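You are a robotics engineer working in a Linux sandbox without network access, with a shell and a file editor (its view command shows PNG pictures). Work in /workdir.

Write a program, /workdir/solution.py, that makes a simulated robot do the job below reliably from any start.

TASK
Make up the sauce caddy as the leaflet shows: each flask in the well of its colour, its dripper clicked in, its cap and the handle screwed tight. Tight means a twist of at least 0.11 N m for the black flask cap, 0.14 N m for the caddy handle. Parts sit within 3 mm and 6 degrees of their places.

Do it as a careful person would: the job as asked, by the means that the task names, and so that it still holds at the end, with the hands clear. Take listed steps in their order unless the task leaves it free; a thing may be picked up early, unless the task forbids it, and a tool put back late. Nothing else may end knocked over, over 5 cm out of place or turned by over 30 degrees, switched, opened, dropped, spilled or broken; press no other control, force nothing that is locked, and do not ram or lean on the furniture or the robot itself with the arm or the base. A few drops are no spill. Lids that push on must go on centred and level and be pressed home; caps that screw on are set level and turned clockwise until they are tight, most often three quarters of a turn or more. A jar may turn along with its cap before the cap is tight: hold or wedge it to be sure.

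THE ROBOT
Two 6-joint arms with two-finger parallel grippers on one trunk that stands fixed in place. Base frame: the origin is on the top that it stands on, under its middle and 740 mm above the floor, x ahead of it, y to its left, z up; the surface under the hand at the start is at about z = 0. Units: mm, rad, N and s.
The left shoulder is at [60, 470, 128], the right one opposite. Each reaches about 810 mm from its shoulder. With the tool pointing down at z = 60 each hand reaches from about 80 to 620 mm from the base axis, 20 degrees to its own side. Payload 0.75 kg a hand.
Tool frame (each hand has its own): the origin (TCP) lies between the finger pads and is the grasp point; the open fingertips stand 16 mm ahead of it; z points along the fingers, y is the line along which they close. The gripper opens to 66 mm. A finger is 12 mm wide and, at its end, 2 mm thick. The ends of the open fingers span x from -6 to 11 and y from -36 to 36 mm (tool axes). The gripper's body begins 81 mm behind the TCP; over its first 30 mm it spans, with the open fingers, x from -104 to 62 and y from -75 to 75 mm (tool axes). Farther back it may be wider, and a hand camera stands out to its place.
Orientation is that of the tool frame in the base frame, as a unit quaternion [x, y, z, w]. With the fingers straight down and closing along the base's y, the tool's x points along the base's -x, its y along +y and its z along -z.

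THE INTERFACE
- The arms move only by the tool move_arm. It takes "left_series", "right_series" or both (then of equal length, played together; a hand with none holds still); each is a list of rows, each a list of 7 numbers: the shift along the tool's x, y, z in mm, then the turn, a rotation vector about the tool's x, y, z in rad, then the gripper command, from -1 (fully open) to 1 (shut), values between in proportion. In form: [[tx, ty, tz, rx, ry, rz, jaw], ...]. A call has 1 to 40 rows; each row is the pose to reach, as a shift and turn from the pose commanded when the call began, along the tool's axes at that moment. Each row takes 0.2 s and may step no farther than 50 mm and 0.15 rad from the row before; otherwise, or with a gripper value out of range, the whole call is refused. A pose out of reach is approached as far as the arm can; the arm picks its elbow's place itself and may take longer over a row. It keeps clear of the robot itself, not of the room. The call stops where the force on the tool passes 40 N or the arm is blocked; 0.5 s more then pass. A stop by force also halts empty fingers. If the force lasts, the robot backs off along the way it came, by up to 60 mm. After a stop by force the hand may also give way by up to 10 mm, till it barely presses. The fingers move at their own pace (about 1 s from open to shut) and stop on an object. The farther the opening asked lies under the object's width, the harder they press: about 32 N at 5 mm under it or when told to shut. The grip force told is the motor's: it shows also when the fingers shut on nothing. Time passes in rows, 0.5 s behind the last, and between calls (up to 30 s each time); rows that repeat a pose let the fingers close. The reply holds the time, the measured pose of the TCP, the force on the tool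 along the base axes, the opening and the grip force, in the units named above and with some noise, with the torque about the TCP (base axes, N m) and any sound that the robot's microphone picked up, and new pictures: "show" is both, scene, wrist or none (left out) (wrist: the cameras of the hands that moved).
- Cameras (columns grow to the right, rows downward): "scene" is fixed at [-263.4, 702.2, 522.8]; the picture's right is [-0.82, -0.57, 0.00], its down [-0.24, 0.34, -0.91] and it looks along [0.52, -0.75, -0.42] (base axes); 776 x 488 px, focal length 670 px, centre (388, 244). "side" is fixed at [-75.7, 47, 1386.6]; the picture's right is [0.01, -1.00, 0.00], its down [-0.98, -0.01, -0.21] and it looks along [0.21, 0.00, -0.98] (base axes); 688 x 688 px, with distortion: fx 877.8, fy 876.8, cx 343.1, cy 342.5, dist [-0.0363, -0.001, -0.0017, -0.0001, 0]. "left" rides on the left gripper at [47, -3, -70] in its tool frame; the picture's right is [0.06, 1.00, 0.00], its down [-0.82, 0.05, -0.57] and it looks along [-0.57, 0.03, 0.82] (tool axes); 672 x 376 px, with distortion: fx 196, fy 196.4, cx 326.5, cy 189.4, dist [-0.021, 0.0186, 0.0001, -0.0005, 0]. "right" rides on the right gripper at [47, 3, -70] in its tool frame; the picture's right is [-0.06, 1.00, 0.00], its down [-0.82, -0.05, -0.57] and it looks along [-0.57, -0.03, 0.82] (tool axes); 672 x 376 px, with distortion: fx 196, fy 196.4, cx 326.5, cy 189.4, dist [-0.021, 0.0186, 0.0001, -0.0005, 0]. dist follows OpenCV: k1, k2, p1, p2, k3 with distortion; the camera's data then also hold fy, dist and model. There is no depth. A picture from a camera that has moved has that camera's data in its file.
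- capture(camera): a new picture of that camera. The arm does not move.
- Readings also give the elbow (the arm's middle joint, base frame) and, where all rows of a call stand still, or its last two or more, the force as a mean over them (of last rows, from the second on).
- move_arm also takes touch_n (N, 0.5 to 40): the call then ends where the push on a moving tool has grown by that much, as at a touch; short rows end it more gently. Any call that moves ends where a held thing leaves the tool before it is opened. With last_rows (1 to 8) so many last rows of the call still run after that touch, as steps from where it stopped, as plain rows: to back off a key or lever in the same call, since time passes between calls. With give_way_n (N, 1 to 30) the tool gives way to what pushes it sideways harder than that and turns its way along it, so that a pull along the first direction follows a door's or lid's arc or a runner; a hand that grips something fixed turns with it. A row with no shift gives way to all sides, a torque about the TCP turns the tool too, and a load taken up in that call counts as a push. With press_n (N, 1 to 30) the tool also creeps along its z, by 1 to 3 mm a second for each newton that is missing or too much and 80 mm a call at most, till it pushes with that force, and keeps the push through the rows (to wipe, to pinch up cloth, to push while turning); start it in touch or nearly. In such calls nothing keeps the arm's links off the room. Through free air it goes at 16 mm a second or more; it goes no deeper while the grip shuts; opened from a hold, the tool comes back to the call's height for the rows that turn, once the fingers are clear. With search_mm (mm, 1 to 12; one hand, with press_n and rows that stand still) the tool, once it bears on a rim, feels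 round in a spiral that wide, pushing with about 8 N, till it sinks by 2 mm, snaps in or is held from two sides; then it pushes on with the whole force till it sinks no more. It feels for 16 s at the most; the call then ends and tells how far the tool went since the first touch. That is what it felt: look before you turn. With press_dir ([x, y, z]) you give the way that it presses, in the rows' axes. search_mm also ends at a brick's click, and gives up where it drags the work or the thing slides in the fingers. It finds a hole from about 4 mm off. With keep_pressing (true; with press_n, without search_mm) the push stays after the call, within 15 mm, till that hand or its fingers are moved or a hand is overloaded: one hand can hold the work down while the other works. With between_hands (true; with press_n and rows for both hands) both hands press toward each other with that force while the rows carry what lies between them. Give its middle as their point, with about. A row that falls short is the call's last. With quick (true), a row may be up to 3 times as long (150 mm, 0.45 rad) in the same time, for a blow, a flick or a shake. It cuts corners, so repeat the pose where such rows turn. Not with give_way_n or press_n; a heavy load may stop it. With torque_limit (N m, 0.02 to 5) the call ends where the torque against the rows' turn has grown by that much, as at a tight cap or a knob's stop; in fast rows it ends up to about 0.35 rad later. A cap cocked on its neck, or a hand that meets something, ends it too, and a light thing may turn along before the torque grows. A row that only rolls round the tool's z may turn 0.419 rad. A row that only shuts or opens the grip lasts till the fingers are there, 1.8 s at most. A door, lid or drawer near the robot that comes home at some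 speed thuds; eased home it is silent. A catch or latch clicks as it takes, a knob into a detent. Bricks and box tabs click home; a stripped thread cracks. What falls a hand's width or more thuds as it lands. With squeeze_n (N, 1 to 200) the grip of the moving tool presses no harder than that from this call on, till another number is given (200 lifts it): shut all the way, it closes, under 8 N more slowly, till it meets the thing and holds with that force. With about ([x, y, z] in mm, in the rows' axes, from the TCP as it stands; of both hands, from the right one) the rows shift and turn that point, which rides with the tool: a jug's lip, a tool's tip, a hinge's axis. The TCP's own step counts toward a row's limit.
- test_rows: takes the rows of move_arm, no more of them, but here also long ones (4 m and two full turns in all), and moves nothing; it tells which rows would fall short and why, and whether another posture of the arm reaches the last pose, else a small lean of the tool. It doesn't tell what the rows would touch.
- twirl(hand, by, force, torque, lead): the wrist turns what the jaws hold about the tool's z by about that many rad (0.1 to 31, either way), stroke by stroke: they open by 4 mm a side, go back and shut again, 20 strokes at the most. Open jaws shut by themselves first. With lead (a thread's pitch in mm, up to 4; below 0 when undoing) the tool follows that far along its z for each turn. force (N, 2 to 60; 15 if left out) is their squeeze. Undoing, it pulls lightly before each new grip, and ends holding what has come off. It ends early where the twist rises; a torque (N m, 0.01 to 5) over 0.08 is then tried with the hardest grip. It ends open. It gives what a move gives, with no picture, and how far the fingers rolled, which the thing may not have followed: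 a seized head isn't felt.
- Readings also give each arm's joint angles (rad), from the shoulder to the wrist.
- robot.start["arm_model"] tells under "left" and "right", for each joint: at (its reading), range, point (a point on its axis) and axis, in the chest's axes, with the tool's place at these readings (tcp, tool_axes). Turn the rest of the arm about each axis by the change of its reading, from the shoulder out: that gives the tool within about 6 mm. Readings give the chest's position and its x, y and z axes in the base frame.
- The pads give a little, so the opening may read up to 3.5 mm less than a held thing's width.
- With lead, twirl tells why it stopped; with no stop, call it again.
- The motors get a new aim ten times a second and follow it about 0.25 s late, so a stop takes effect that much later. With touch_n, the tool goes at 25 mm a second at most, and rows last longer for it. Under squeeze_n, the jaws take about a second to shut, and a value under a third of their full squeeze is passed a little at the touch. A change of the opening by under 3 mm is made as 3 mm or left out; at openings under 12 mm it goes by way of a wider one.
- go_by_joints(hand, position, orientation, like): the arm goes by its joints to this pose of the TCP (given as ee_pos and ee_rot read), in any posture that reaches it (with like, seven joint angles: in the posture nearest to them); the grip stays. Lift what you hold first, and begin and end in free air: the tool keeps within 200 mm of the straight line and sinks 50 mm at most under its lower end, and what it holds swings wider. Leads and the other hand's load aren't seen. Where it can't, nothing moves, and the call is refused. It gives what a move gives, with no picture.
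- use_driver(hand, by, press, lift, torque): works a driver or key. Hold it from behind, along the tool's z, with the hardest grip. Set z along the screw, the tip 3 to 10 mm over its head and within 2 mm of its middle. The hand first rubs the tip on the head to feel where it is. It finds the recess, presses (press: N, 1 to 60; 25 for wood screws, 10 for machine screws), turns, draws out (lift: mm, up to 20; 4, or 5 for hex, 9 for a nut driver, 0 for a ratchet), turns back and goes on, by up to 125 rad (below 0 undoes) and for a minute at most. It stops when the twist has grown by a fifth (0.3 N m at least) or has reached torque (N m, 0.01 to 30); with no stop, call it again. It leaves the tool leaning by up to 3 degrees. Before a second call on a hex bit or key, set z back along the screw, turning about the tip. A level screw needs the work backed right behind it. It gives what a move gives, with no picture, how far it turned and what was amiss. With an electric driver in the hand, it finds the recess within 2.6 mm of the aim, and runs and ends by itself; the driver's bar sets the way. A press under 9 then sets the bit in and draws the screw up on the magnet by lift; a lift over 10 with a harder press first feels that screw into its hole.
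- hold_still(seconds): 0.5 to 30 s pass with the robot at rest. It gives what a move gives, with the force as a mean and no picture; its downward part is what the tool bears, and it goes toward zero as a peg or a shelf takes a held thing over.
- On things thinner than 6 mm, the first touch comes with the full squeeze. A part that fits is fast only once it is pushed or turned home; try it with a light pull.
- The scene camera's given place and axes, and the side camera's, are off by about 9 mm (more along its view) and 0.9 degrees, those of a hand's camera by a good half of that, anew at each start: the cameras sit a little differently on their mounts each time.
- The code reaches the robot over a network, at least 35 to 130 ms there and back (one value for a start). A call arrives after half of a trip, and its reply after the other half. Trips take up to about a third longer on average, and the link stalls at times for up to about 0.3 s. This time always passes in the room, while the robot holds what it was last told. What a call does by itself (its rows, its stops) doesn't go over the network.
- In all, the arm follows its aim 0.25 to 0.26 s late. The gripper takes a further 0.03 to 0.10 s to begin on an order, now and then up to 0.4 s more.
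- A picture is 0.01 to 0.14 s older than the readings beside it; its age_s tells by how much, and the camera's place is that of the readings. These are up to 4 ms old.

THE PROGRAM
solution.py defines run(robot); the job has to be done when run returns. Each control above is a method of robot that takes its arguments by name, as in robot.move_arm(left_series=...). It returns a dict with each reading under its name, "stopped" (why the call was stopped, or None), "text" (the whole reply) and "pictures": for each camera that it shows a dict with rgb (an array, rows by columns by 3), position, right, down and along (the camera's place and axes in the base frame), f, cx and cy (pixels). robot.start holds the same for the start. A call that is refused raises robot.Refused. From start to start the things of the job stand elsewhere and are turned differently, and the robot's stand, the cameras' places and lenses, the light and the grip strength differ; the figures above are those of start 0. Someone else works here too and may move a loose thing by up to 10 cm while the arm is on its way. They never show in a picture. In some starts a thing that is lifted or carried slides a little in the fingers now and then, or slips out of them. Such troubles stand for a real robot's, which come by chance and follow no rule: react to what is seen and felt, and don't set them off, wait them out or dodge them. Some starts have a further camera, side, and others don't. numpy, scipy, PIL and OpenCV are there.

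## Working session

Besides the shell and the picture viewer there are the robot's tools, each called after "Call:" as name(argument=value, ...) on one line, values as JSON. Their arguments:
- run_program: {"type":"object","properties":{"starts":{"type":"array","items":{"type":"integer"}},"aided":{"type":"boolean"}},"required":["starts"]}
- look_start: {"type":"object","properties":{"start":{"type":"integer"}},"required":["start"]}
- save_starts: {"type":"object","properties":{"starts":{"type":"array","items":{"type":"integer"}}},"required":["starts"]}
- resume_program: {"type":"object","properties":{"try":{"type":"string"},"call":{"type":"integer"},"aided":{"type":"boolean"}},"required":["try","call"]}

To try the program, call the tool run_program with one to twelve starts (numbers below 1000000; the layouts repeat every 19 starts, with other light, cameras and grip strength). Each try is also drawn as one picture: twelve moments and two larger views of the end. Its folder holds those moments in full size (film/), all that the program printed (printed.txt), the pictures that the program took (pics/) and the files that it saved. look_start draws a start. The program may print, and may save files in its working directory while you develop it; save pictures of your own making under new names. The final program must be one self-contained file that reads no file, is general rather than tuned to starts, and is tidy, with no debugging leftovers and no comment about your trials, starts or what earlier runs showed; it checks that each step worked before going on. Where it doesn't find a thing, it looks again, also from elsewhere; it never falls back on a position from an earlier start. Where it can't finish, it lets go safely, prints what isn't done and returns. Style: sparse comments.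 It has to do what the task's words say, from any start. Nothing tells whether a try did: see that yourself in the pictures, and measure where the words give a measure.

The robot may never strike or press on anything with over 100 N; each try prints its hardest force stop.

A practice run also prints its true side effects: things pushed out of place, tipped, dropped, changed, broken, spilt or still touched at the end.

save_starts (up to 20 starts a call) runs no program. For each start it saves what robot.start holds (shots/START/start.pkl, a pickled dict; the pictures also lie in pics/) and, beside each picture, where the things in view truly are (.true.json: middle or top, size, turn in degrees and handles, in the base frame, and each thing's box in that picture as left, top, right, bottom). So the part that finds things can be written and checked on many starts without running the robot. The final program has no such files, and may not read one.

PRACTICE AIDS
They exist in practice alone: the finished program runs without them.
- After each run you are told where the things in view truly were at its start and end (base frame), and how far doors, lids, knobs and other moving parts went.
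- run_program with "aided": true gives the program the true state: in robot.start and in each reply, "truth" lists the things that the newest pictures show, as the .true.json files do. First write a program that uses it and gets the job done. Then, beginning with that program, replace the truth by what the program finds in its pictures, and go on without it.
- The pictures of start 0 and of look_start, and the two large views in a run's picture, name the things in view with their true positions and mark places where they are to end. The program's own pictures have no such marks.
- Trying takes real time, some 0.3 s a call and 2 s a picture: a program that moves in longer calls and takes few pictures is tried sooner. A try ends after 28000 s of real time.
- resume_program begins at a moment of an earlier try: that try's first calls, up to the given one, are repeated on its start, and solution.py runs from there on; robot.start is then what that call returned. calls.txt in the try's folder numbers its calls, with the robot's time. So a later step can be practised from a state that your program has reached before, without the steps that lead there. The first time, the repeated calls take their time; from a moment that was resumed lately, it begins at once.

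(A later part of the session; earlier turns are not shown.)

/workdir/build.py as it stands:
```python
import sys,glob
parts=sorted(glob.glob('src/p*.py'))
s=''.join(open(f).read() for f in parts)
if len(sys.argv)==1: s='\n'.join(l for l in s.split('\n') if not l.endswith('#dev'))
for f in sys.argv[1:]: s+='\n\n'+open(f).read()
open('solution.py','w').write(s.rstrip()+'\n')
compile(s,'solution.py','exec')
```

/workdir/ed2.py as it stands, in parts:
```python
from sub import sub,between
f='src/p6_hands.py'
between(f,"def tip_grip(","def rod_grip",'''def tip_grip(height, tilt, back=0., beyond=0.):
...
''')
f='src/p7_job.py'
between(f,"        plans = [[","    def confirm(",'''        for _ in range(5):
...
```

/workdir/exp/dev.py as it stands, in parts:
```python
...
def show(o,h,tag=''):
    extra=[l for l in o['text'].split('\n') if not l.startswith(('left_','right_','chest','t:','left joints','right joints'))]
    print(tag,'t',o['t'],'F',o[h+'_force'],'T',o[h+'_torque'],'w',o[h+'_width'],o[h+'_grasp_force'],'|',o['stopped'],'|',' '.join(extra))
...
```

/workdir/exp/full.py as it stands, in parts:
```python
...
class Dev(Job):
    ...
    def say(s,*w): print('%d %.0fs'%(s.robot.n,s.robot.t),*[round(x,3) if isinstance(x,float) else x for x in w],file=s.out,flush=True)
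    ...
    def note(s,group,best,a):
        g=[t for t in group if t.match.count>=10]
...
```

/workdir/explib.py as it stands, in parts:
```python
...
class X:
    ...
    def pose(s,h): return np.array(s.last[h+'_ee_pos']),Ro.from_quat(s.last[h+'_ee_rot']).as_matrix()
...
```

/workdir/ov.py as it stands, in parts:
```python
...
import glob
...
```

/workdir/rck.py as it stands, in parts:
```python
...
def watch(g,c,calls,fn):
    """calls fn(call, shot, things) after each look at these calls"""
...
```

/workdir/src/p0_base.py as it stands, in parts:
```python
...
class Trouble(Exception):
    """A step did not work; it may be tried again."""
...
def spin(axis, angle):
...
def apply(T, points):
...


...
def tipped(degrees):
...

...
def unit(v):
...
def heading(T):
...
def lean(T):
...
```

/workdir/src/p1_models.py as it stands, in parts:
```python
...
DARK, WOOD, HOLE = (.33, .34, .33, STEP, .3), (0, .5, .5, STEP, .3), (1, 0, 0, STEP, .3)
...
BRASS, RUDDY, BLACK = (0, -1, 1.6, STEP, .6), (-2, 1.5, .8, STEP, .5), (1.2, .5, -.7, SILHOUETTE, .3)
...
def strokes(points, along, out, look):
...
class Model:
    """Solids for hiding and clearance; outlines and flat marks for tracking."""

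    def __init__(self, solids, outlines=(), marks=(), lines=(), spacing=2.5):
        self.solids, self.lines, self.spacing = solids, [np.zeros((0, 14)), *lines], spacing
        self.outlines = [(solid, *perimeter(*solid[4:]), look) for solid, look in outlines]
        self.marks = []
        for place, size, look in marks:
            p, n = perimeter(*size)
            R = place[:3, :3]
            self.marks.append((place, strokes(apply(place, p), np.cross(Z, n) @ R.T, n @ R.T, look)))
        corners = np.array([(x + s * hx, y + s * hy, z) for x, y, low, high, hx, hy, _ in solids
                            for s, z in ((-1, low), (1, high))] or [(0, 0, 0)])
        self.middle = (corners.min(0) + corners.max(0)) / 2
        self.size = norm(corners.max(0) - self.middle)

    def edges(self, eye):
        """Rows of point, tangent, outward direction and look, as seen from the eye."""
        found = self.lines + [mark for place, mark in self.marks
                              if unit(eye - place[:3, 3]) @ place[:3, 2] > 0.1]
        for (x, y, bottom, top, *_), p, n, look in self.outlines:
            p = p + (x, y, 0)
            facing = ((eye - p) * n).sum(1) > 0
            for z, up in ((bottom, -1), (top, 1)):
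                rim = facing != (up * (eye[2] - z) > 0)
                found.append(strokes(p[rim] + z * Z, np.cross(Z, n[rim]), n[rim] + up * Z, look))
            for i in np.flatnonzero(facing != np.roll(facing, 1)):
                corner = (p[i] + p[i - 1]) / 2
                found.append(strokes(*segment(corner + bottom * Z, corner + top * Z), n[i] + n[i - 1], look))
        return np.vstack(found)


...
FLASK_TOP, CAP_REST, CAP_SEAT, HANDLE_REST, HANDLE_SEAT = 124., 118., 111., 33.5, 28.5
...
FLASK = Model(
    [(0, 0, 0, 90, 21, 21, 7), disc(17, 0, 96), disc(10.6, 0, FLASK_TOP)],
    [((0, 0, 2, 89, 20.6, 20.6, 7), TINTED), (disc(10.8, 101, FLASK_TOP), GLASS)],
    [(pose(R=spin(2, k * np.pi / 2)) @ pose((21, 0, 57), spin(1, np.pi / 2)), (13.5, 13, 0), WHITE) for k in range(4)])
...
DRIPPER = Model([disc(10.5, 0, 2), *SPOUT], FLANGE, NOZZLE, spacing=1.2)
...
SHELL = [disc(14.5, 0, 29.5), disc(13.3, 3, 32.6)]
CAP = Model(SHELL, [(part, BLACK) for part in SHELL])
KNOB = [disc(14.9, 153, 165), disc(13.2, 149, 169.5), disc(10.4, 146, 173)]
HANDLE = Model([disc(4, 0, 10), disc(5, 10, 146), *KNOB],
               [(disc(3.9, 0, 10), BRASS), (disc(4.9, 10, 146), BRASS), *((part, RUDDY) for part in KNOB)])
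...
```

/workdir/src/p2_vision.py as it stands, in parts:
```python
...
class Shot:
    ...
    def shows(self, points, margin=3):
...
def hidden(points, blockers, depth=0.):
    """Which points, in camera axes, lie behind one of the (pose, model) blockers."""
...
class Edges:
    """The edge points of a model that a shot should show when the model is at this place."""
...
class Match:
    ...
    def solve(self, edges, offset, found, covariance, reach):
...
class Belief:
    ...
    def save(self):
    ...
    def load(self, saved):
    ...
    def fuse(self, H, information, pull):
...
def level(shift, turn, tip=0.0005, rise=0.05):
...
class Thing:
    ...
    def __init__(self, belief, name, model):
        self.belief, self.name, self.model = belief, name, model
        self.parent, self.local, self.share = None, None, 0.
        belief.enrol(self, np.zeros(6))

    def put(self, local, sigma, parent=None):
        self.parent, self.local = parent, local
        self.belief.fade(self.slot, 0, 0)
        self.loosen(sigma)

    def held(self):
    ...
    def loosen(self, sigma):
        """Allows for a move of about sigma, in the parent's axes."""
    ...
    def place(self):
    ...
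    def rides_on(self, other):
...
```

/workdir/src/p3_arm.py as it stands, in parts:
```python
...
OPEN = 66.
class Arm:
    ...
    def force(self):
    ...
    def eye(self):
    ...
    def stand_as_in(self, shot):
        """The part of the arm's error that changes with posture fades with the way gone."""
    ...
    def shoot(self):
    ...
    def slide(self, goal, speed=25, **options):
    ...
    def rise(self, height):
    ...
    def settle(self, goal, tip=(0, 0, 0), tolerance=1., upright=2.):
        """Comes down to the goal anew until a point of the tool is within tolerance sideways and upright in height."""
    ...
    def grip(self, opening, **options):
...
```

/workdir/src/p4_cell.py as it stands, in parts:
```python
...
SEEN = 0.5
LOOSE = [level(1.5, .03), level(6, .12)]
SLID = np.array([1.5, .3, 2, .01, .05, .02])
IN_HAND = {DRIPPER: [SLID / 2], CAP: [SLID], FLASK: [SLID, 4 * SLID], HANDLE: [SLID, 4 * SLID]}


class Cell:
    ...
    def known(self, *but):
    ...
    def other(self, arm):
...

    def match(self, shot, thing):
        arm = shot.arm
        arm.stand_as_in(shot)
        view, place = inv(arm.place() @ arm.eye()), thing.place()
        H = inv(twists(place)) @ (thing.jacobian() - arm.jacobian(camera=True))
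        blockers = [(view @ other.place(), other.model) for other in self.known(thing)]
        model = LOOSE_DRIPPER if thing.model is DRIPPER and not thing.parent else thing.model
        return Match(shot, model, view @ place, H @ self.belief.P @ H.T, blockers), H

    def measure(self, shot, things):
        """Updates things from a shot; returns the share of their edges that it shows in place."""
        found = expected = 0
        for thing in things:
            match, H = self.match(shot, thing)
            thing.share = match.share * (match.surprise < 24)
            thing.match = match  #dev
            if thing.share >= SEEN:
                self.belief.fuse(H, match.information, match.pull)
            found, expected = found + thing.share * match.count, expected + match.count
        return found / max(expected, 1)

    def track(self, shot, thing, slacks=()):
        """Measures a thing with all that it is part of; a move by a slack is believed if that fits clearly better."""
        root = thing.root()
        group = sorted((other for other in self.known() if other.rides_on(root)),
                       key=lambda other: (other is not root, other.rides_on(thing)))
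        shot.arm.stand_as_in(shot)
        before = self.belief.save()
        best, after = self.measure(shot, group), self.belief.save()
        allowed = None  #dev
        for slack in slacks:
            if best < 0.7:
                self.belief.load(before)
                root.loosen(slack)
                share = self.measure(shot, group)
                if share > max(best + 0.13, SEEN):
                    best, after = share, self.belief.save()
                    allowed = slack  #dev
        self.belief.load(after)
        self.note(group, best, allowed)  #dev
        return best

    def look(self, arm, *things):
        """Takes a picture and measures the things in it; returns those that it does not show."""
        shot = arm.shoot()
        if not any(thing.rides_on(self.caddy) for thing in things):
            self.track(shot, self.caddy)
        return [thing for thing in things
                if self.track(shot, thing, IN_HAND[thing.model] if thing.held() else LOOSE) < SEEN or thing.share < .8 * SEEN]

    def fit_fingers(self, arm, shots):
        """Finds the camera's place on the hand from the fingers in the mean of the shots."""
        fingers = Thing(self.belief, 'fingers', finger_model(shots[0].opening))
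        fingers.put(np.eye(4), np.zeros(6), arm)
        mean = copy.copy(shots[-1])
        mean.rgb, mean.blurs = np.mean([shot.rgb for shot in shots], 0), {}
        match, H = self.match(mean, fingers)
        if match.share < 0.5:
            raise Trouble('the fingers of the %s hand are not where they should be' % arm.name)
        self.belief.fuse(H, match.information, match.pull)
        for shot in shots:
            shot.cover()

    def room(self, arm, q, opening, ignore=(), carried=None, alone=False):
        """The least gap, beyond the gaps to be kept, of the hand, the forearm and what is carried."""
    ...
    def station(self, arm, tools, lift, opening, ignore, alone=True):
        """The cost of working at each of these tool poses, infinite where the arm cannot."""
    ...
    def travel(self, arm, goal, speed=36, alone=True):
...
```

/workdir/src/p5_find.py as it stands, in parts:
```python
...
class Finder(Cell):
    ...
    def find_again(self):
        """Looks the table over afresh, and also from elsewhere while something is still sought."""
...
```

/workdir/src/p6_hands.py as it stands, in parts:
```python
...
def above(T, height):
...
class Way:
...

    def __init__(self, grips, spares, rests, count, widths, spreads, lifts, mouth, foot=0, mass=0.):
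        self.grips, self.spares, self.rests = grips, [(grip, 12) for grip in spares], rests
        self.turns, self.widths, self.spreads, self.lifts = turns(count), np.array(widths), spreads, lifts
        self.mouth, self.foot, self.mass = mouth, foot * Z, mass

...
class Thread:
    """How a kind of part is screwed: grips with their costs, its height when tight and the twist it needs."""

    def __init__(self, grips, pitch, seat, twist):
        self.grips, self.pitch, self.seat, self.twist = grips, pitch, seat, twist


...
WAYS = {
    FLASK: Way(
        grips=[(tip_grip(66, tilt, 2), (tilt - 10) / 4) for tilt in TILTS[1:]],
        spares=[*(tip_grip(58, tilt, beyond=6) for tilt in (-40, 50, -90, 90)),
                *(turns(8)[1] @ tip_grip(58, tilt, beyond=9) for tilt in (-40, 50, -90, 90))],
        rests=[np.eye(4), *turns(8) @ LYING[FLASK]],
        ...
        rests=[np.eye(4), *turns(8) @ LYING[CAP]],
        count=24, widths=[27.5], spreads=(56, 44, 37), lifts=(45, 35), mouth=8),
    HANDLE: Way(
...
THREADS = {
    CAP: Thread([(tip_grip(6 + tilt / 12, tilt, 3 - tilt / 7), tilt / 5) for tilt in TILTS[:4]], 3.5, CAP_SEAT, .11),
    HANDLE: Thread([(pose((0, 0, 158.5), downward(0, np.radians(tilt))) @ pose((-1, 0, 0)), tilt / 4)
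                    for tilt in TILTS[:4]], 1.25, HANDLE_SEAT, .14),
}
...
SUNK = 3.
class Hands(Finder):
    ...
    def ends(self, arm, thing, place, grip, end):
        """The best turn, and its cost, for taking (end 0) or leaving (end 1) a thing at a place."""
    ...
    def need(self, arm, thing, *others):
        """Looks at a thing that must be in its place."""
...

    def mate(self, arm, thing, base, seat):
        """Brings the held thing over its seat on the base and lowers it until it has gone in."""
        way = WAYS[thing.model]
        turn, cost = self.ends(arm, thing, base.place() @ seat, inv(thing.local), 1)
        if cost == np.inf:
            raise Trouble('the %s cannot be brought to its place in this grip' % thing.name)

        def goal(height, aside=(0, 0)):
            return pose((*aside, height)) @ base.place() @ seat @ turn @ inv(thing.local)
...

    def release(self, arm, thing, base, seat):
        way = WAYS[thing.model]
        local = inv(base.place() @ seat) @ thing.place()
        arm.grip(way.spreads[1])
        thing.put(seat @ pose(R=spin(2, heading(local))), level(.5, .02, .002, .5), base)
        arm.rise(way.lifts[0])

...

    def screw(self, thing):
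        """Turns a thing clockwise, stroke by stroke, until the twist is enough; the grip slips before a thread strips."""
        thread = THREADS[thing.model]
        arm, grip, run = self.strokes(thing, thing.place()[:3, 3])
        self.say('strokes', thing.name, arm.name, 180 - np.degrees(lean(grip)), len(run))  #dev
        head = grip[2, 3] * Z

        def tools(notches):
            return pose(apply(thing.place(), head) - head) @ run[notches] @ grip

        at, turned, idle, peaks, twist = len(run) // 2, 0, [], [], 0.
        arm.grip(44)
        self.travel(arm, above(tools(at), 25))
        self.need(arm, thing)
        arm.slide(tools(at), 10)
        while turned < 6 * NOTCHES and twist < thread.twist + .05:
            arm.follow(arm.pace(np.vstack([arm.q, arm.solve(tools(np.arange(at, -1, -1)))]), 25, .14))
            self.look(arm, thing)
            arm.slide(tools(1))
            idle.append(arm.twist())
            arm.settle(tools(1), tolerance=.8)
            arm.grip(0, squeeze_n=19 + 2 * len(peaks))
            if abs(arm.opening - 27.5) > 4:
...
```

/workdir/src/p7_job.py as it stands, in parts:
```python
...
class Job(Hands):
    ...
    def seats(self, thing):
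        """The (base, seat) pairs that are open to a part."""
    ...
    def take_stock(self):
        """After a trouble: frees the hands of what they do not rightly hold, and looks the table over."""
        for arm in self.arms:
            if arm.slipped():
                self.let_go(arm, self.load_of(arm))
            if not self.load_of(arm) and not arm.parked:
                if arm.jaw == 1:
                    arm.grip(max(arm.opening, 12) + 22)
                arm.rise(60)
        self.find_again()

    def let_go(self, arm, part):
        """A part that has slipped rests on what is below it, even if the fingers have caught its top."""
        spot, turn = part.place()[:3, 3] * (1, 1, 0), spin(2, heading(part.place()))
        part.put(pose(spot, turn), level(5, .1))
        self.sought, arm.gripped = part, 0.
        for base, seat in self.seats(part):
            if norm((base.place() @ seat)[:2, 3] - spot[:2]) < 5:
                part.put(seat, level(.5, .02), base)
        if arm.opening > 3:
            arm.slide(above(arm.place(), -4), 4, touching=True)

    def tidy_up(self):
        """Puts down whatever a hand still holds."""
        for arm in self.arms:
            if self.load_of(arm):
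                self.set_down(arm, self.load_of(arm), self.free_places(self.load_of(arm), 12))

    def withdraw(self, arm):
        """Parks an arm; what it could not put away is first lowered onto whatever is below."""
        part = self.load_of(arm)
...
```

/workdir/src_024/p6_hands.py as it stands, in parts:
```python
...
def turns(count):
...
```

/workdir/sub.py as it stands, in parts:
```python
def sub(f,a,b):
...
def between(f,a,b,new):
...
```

```bash
cd /workdir && export OMP_NUM_THREADS=1 OPENBLAS_NUM_THREADS=1; cp -r src src_038 && cat > ed1.py <<'E'
from sub import *
# glossy top
sub('src/p1_models.py','''    def __init__(self, solids, outlines=(), marks=(), lines=(), spacing=2.5):
        self.solids, self.lines, self.spacing = solids, [np.zeros((0, 14)), *lines], spacing
''','''    def __init__(self, solids, outlines=(), marks=(), lines=(), spacing=2.5, glossy=None):
        self.solids, self.lines, self.spacing, self.glossy = solids, [np.zeros((0, 14)), *lines], spacing, glossy
''')
sub('src/p1_models.py','''                rim = facing != (up * (eye[2] - z) > 0)
                found.append(strokes(p[rim] + z * Z, np.cross(Z, n[rim]), n[rim] + up * Z, look))
''','''                slant = up * unit(eye - (x, y, z))[2]
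                # At a low slant a glossy face mirrors the room, and its near rim is the edge that shows.
                mirrors = z == self.glossy and 0 < slant < .3
                rim = facing != (slant > 0 and not mirrors)
                found.append(strokes(p[rim] + z * Z, np.cross(Z, n[rim]), n[rim] + up * Z, DARK if mirrors else look))
''')
sub('src/p1_models.py','CAP = Model(SHELL, [(part, BLACK) for part in SHELL])','CAP = Model(SHELL, [(part, BLACK) for part in SHELL], glossy=32.6)')
# play and shares
sub('src/p2_vision.py','self.parent, self.local, self.share = None, None, 0.','self.parent, self.local, self.share, self.count, self.play = None, None, 0., 0, []')
sub('src/p2_vision.py','''    def put(self, local, sigma, parent=None):
        self.parent, self.local = parent, local
''','''    def put(self, local, sigma, parent=None, play=()):
        """Places the thing; play lists the larger moves that it may yet make on its parent."""
        self.parent, self.local, self.play = parent, local, play
''')
between('src/p4_cell.py','    def measure(self, shot, things):','    def fit_fingers','''    def measure(self, shot, things):
        """Updates things from a shot; returns the share of their edges that it shows in place."""
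        for thing in things:
            match, H = self.match(shot, thing)
            thing.share, thing.count = match.share * (match.surprise < 24), match.count
            thing.match = match  #dev
            if thing.share >= SEEN:
                self.belief.fuse(H, match.information, match.pull)
        return share_of(things)

    def track(self, shot, thing, slacks=()):
        """Measures a thing with all that it is part of; a move by a slack is believed if that fits clearly better."""
        root = thing.root()
        group = sorted((other for other in self.known() if other.rides_on(root)),
                       key=lambda other: (other is not root, other.rides_on(thing)))
        shot.arm.stand_as_in(shot)
        before = self.belief.save()
        self.measure(shot, group)
        allowed = None  #dev
        for loose, slack in [(thing, slack) for slack in thing.play] + [(root, slack) for slack in slacks]:
            moved = [other for other in group if other.rides_on(loose)]
            best, after = share_of(moved), self.belief.save()
            if best < 0.7:
                self.belief.load(before)
                loose.loosen(slack)
                self.measure(shot, group)
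                if share_of(moved) <= max(best + 0.13, SEEN):
                    self.belief.load(after)
                else:  #dev
                    allowed = slack  #dev
        self.note(group, share_of(group), allowed)  #dev
        return share_of(group) >= SEEN and thing.share >= .8 * SEEN

    def look(self, arm, *things):
        """Takes a picture and measures the things in it; returns those that it does not show."""
        shot = arm.shoot()
        if not any(thing.rides_on(self.caddy) for thing in things):
            self.track(shot, self.caddy)
        return [thing for thing in things if not self.track(shot, thing, IN_HAND[thing.model] if thing.held() else LOOSE)]

''')
sub('src/p4_cell.py','''IN_HAND = {DRIPPER: [SLID / 2], CAP: [SLID], FLASK: [SLID, 4 * SLID], HANDLE: [SLID, 4 * SLID]}
''','''SWUNG = np.array([2.5, .3, 2, .01, .15, .02])
IN_HAND = {DRIPPER: [SLID / 2], CAP: [SLID, SWUNG], FLASK: [SLID, 4 * SLID], HANDLE: [SLID, 4 * SLID]}


def share_of(things):
    return sum(thing.share * thing.count for thing in things) / max(sum(thing.count for thing in things), 1)
''')
sub('src/p6_hands.py','mouth, foot=0, mass=0.):','mouth, foot=0, mass=0., play=()):')
sub('src/p6_hands.py','self.mouth, self.foot, self.mass = mouth, foot * Z, mass','self.mouth, self.foot, self.mass, self.play = mouth, foot * Z, mass, play')
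sub('src/p6_hands.py','lifts=(45, 35), mouth=8),','lifts=(45, 35), mouth=8, play=[level(2, 0, .17, 2)]),')
sub('src/p6_hands.py','level(.5, .02, .002, .5), base)','level(.5, .02, .002, .5), base, way.play)')
between('src/p6_hands.py','    def mate(self','    def release(','''    def watch(self, arm, thing):
        """Posts a free arm where its camera shows how a thing has swung in the other hand; returns who watches."""
        rod = apply(thing.place(), np.linspace(0, 2, 12)[:, None] * thing.model.middle)
        stands = [tipped(180 - tilt) @ pose(-away * Z) for tilt in (45, 60) for away in (150, 200)]
        tools = np.vstack([pose(rod.mean(0)) @ turns(36) @ stand for stand in stands])
        tools = tools[self.station(arm, tools, 1, OPEN, ()) < 8]
        if len(tools) == 0:
            return []
        views = inv(tools @ arm.eye())
        shown = [1 - hidden(apply(view, rod), self.blockers(view, thing)).mean() for view in views]
        worth = shown * abs(tools[:, :3, 1] @ np.cross(Z, thing.parent.place()[:3, 1])) / apply(views, rod[0])[:, 2]
        worth *= self.room(arm, arm.solve(tools), OPEN) > 25
        if worth.max() == 0:
            return []
        arm.grip(OPEN)
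        self.travel(arm, tools[worth.argmax()], alone=False)
        return [arm]

    def mate(self, arm, thing, base, seat):
        """Brings the held thing over its seat on the base and lowers it until it has gone in."""
        way, slid = WAYS[thing.model], IN_HAND[thing.model][0] / 2
        turn, cost = self.ends(arm, thing, base.place() @ seat, inv(thing.local), 1)
        if cost == np.inf:
            raise Trouble('the %s cannot be brought to its place in this grip' % thing.name)

        def goal(height, aside=0):
            return pose(height * Z + aside) @ base.place() @ seat @ turn @ inv(thing.local)

        def depth():
            return way.mouth - (thing.place() - base.place() @ seat)[2, 3]

        def look():
            base.root().loosen(level(.3, .003))
            base.loosen(level(.3, .003))
            for viewer in viewers:
                self.need(viewer, base, thing)

        self.travel(arm, goal(way.lifts[1]))
        viewers, across = [arm], goal(0)[:3, 1]
        if thing is self.handle:
            viewers = self.watch(self.other(arm), thing) + viewers
            thing.loosen(slid * (len(viewers) > 1))
        look()
        arm.slide(goal(way.mouth + 11), 10)
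        for attempt in range(20):
            look()
            # Later tries spiral outward, most along the line of sight, where a camera tells least.
            angle, radius = 2.4 * (attempt - 2), max(0, attempt - 1) ** .5
            aside = radius * (np.cos(angle) * np.cross(Z, across) + .45 * np.sin(angle) * across)
            foot = apply(thing.local, way.foot)
            arm.slide(goal(way.mouth + 4, aside), 4)
            arm.settle(goal(way.mouth + 4, aside), foot, .7, 2.5)
            before = (thing.place() - base.place() @ seat)[:3, 3]  #dev
            for push in (5.5, 9):
                arm.slide(goal(way.mouth - push, aside), 4, touching=True)
                self.say('mate', thing.name, attempt, before - way.mouth * Z, apply(arm.place(), foot) - apply(goal(way.mouth), foot), arm.force())  #dev
                if depth() > SUNK or arm.force()[2] > 5.5 or thing is self.handle and depth() < 1.5:
                    break
            # A thing that slides in the fingers feels like one that sinks, so only a look can tell.
            thing.loosen(slid)
            if depth() > SUNK:
                look()
                self.say('sunk', depth())  #dev
                if depth() > SUNK - 1:
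                    return goal
            if depth() < -2:
                thing.local = inv(arm.place()) @ above(thing.place(), depth() + 1)
            arm.slide(above(arm.place(), 11 + depth()), 6, touching=True)
        raise Trouble('the %s does not go into its place' % thing.name)

''')
sub('src/p4_cell.py','''    def match(self, shot, thing):''','''    def blockers(self, view, thing):
        return [(view @ other.place(), other.model) for other in self.known(thing)]

    def match(self, shot, thing):''')
sub('src/p4_cell.py','''        blockers = [(view @ other.place(), other.model) for other in self.known(thing)]
        model =''','''        model =''')
sub('src/p4_cell.py','H @ self.belief.P @ H.T, blockers), H','H @ self.belief.P @ H.T, self.blockers(view, thing)), H')
sub('src/p5_find.py','''            blockers = [(view @ other.place(), other.model) for other in self.known(thing)]
            return len(Edges(shot, thing.model, view @ thing.place(), blockers).u)''','''            return len(Edges(shot, thing.model, view @ thing.place(), self.blockers(view, thing)).u)''')
sub('src/p6_hands.py','''    def screw(self, thing):''','''    def straighten(self, arm, thing, grips):
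        """Looks at a thing on its thread, and while it leans, pinches it upright with the best of the grips."""
        base, rest = thing.parent, pose(THREADS[thing.model].rest * Z)
        tools = pose(apply(base.place(), rest[:3, 3])) @ grips
        arm.grip(56)
        for _ in range(4):
            self.travel(arm, above(tools[len(tools) // 2], 25))
            self.need(arm, thing)
            self.say('lean', np.degrees(lean(thing.local)), thing.local[:3, 3])  #dev
            if lean(thing.local) < .12:
                thing.play = ()
                return
            tools = pose(apply(base.place(), rest[:3, 3])) @ grips
            tool = tools[abs(tools[:, :3, 1] @ thing.place()[:3, 2]).argmax()]
            self.travel(arm, above(tool, 25))
            arm.slide(tool, 8)
            arm.grip(0, squeeze_n=15)
            arm.slide(above(tool, -3), 3, touching=True)
            arm.grip(56)
            thing.put(rest, level(.5, 0, .01, 1.5), base, thing.play)
            base.root().loosen(level(.5, .005))
            arm.rise(25)
        raise Trouble('the %s does not stand upright' % thing.name)

    def screw(self, thing):''')
sub('src/p6_hands.py','''        arm.grip(44)
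        self.travel(arm, above(tools(at), 25))
        self.need(arm, thing)
''','''        self.straighten(arm, thing, run @ grip)
        arm.grip(44)
''')
sub('src/p6_hands.py','''its height when tight and the twist it needs."""

    def __init__(self, grips, pitch, seat, twist):
        self.grips, self.pitch, self.seat, self.twist = grips, pitch, seat, twist''','''its heights when loose and tight, the twist it needs."""

    def __init__(self, grips, pitch, rest, seat, twist):
        self.grips, self.pitch, self.rest, self.seat, self.twist = grips, pitch, rest, seat, twist''')
sub('src/p6_hands.py','3.5, CAP_SEAT, .11)','3.5, CAP_REST, CAP_SEAT, .11)')
sub('src/p6_hands.py','1.25, HANDLE_SEAT, .14)','1.25, HANDLE_REST, HANDLE_SEAT, .14)')
between('src/p7_job.py','''        self.find_again()

    def let_go''','    def tidy_up','''        self.find_again()
        for part in self.things:
            if part.model in WAYS and not part.parent:
                self.reseat(part)

    def reseat(self, part):
        """A loose part that stands right over one of its seats sits on it."""
        for base, seat in self.seats(part):
            local = inv(base.place() @ seat) @ part.place()
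            if norm(local[:2, 3]) < 7 and lean(local) < (.5 if part.model is CAP else .1):
                part.put(seat @ pose(R=local[:3, :3]), level(1, .02, .02, 3), base, WAYS[part.model].play)

    def let_go(self, arm, part):
        """A part that has slipped rests on what is below it, even if the fingers have caught its top."""
        part.put(pose(part.place()[:3, 3] * (1, 1, 0), spin(2, heading(part.place()))), level(5, .1))
        self.sought, arm.gripped = part, 0.
        self.reseat(part)
        if arm.opening > 3:
            arm.slide(above(arm.place(), -4), 4, touching=True)

''')
E
python ed1.py && python build.py exp/full.py && python ov.py 038_start104 402 406 038_start101 280 288
```

```text
038_start104 402 cap [ 497.05 -225.12   57.89] lean 0.8 share 0.84 [([500.0, -225.0, 58.0], 1)]
038_start104 406 cap [385.39 107.68 163.5 ] lean 10.0 share 0.95 [([391.0, 107.0, 163.0], 10)]
038_start101 280 cap [368.86 114.16 175.78] lean 0.7 share 0.87 [([374.0, 117.0, 175.0], 0)]
038_start101 288 cap [372.13 115.18 145.88] lean 9.0 share 0.90 [([379.0, 119.0, 144.0], 13)]
```

View /tmp/m.png

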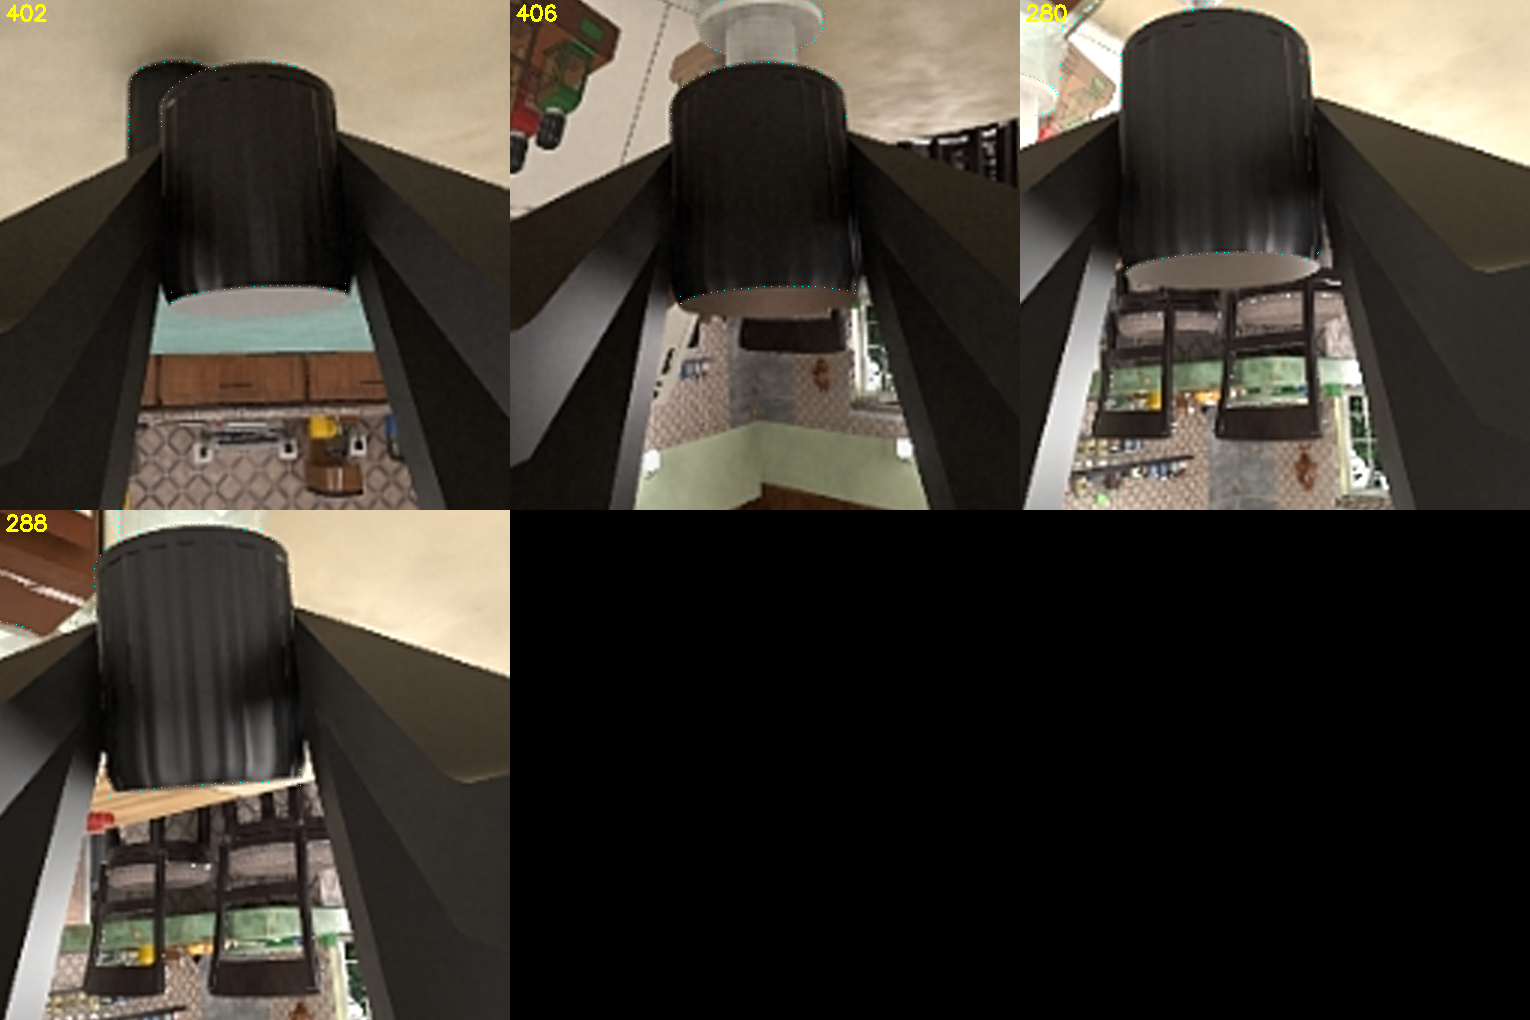

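```bash
cd /workdir && ls && wc -l src/*.py && cat build.py && cat exp/full.py
```

```text
body.py
build.py
cal.pkl
calls.py
capb.py
capp.py
capt.py
ckc.py
cl.py
cmds.py
ds.py
ed1.py
ed2.py
exp
explib.py
fr.py
ft.txt
kin.py
logs.py
mont.py
mv.py
ov.py
pics
plot.py
rck.py
replay.py
runs
see.py
shots
solution.py
src
src_024
src_032
src_036
src_038
st.py
start0
sub.py
t_84.py
t_cap.py
t_close.py
t_cmp.py
t_cmp0.py
t_core.py
t_dims.py
t_drip.py
t_find.py
t_fing.py
t_fing2.py
t_fit.py
t_fit2.py
t_geo.py
t_geo2.py
t_kin.py
t_plan.py
t_play.py
t_rect.py
t_rel.py
t_search.py
t_sh.py
t_steps.py
t_stiff.py
t_tip.py
t_track.py
t_x.py
tmp.py
tools_list.py
tools_mont.py
tr.py
v
vis0.py
  149 src/p0_base.py
  121 src/p1_models.py
  273 src/p2_vision.py
  191 src/p3_arm.py
  230 src/p4_cell.py
  244 src/p5_find.py
  398 src/p6_hands.py
  183 src/p7_job.py
 1789 total
import sys,glob
parts=sorted(glob.glob('src/p*.py'))
s=''.join(open(f).read() for f in parts)
if len(sys.argv)==1: s='\n'.join(l for l in s.split('\n') if not l.endswith('#dev'))
for f in sys.argv[1:]: s+='\n\n'+open(f).read()
open('solution.py','w').write(s.rstrip()+'\n')
compile(s,'solution.py','exec')
import pickle, time, sys, traceback, os
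np.set_printoptions(precision=2,suppress=True,linewidth=200)
class Logged:
    def __init__(s,robot):
        s.r=robot;s.start=robot.start;s.Refused=robot.Refused;s.n=0;s.t=0;os.makedirs('log',exist_ok=True);s.f=open('log/00000.pk','wb');s.put('start',{},robot.start);s.truth=[]
    def put(s,*e):
        if s.f.tell()>3e7: s.f.close();s.f=open('log/%05d.pk'%s.n,'wb')
        pickle.dump(e,s.f);s.f.flush()
    def __getattr__(s,name):
        def call(**k):
            o=getattr(s.r,name)(**k);s.n+=1;s.t=o.get('t',s.t);s.put(name,k,o);s.truth=o.get('truth') or s.truth
            extra=[l for l in o['text'].split('\n') if 'sound' in l.lower() or 'heard' in l.lower()]
            if o.get('stopped') or extra: s.c.say('!!',o.get('stopped'),*extra)
            return o
        return call
class Dev(Job):
    def __init__(s,robot):
        s.out=open('say.txt','w');robot.c=s;Arm.log=staticmethod(lambda *w:s.say('       ',*w));super().__init__(robot)
    def say(s,*w): print('%d %.0fs'%(s.robot.n,s.robot.t),*[round(x,3) if isinstance(x,float) else x for x in w],file=s.out,flush=True)
    def say_find(s,t,p,sh): s.say('   find',t.name,p[:2,3].round(),round(sh,2))
    def note(s,group,best,a):
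        g=[t for t in group if t.match.count>=10]
        if g: s.say('      look %.2f%s'%(best,'' if a is None else ' SLACK %.1f'%a[0]),' | '.join('%s n%d %.2f su%.0f %s'%(t.name[:6],t.match.count,t.match.share,t.match.surprise,np.round(t.match.step[:3],1)) for t in g))
    def attempt(s,step,*a):
        try: step(*a);ok=True;s.say('OK',step.__name__)
        except (Trouble,s.robot.Refused) as e:
            s.say('TROUBLE',step.__name__,e,'<',' '.join('%s:%d'%(f.name,f.lineno) for f in traceback.extract_tb(sys.exc_info()[2])[1:]));print(s.robot.n,e);ok=False
            s.troubles=getattr(s,'troubles',0)+1
            if s.troubles>MAX_TROUBLES: raise SystemExit
        s.dump();return ok
    def dump(c):
        ids=c.arms+c.things;n=c.things[-1].slot.stop
        d=dict(P=c.belief.P[:n,:n],sought=c.sought and ids.index(c.sought),done=[ids.index(t) for t in c.done],
           arms=[{k:getattr(a,k) for k in ('error','table_colour','jaw','load','slack','q_seen','mount','aimed','doubt','gripped','q','opening','reply','parked')} for a in c.arms],
           things=[(t.parent and ids.index(t.parent),t.local) for t in c.things])
        os.makedirs('ck',exist_ok=True);pickle.dump(d,open('ck/%d.ck'%c.robot.n,'wb'))
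    def restore(c,path):
        d=pickle.load(open(path,'rb'));ids=c.arms+c.things
        c.belief.P=d['P'];c.sought=d.get('sought') and ids[d['sought']];c.done={ids[k] for k in d['done']}
        for a,v in zip(c.arms,d['arms']): a.__dict__.update({k:x for k,x in v.items() if x is not None})
        for t,(p,l) in zip(c.things,d['things']): t.parent=None if p is None else ids[p];t.local=l
        for a in c.free_arms(): a.gripped=0.
        c.survey=lambda:None
MAX_TROUBLES=8
RESUME=None
def run(robot):
    t0=time.process_time();r=Logged(robot)
    if RESUME: r.start=pickle.load(open('/workdir/shots/0/start.pkl','rb'))
    c=Dev(r)
    if RESUME: c.restore('/workdir/runs/%s/ck/%d.ck'%RESUME)
    try: print('missing',c.work())
    except SystemExit: print('gave up')
    except Exception: traceback.print_exc(file=sys.stdout);traceback.print_exc(file=c.out)
    print('cpu %.0f calls %d'%(time.process_time()-t0,r.n))
```

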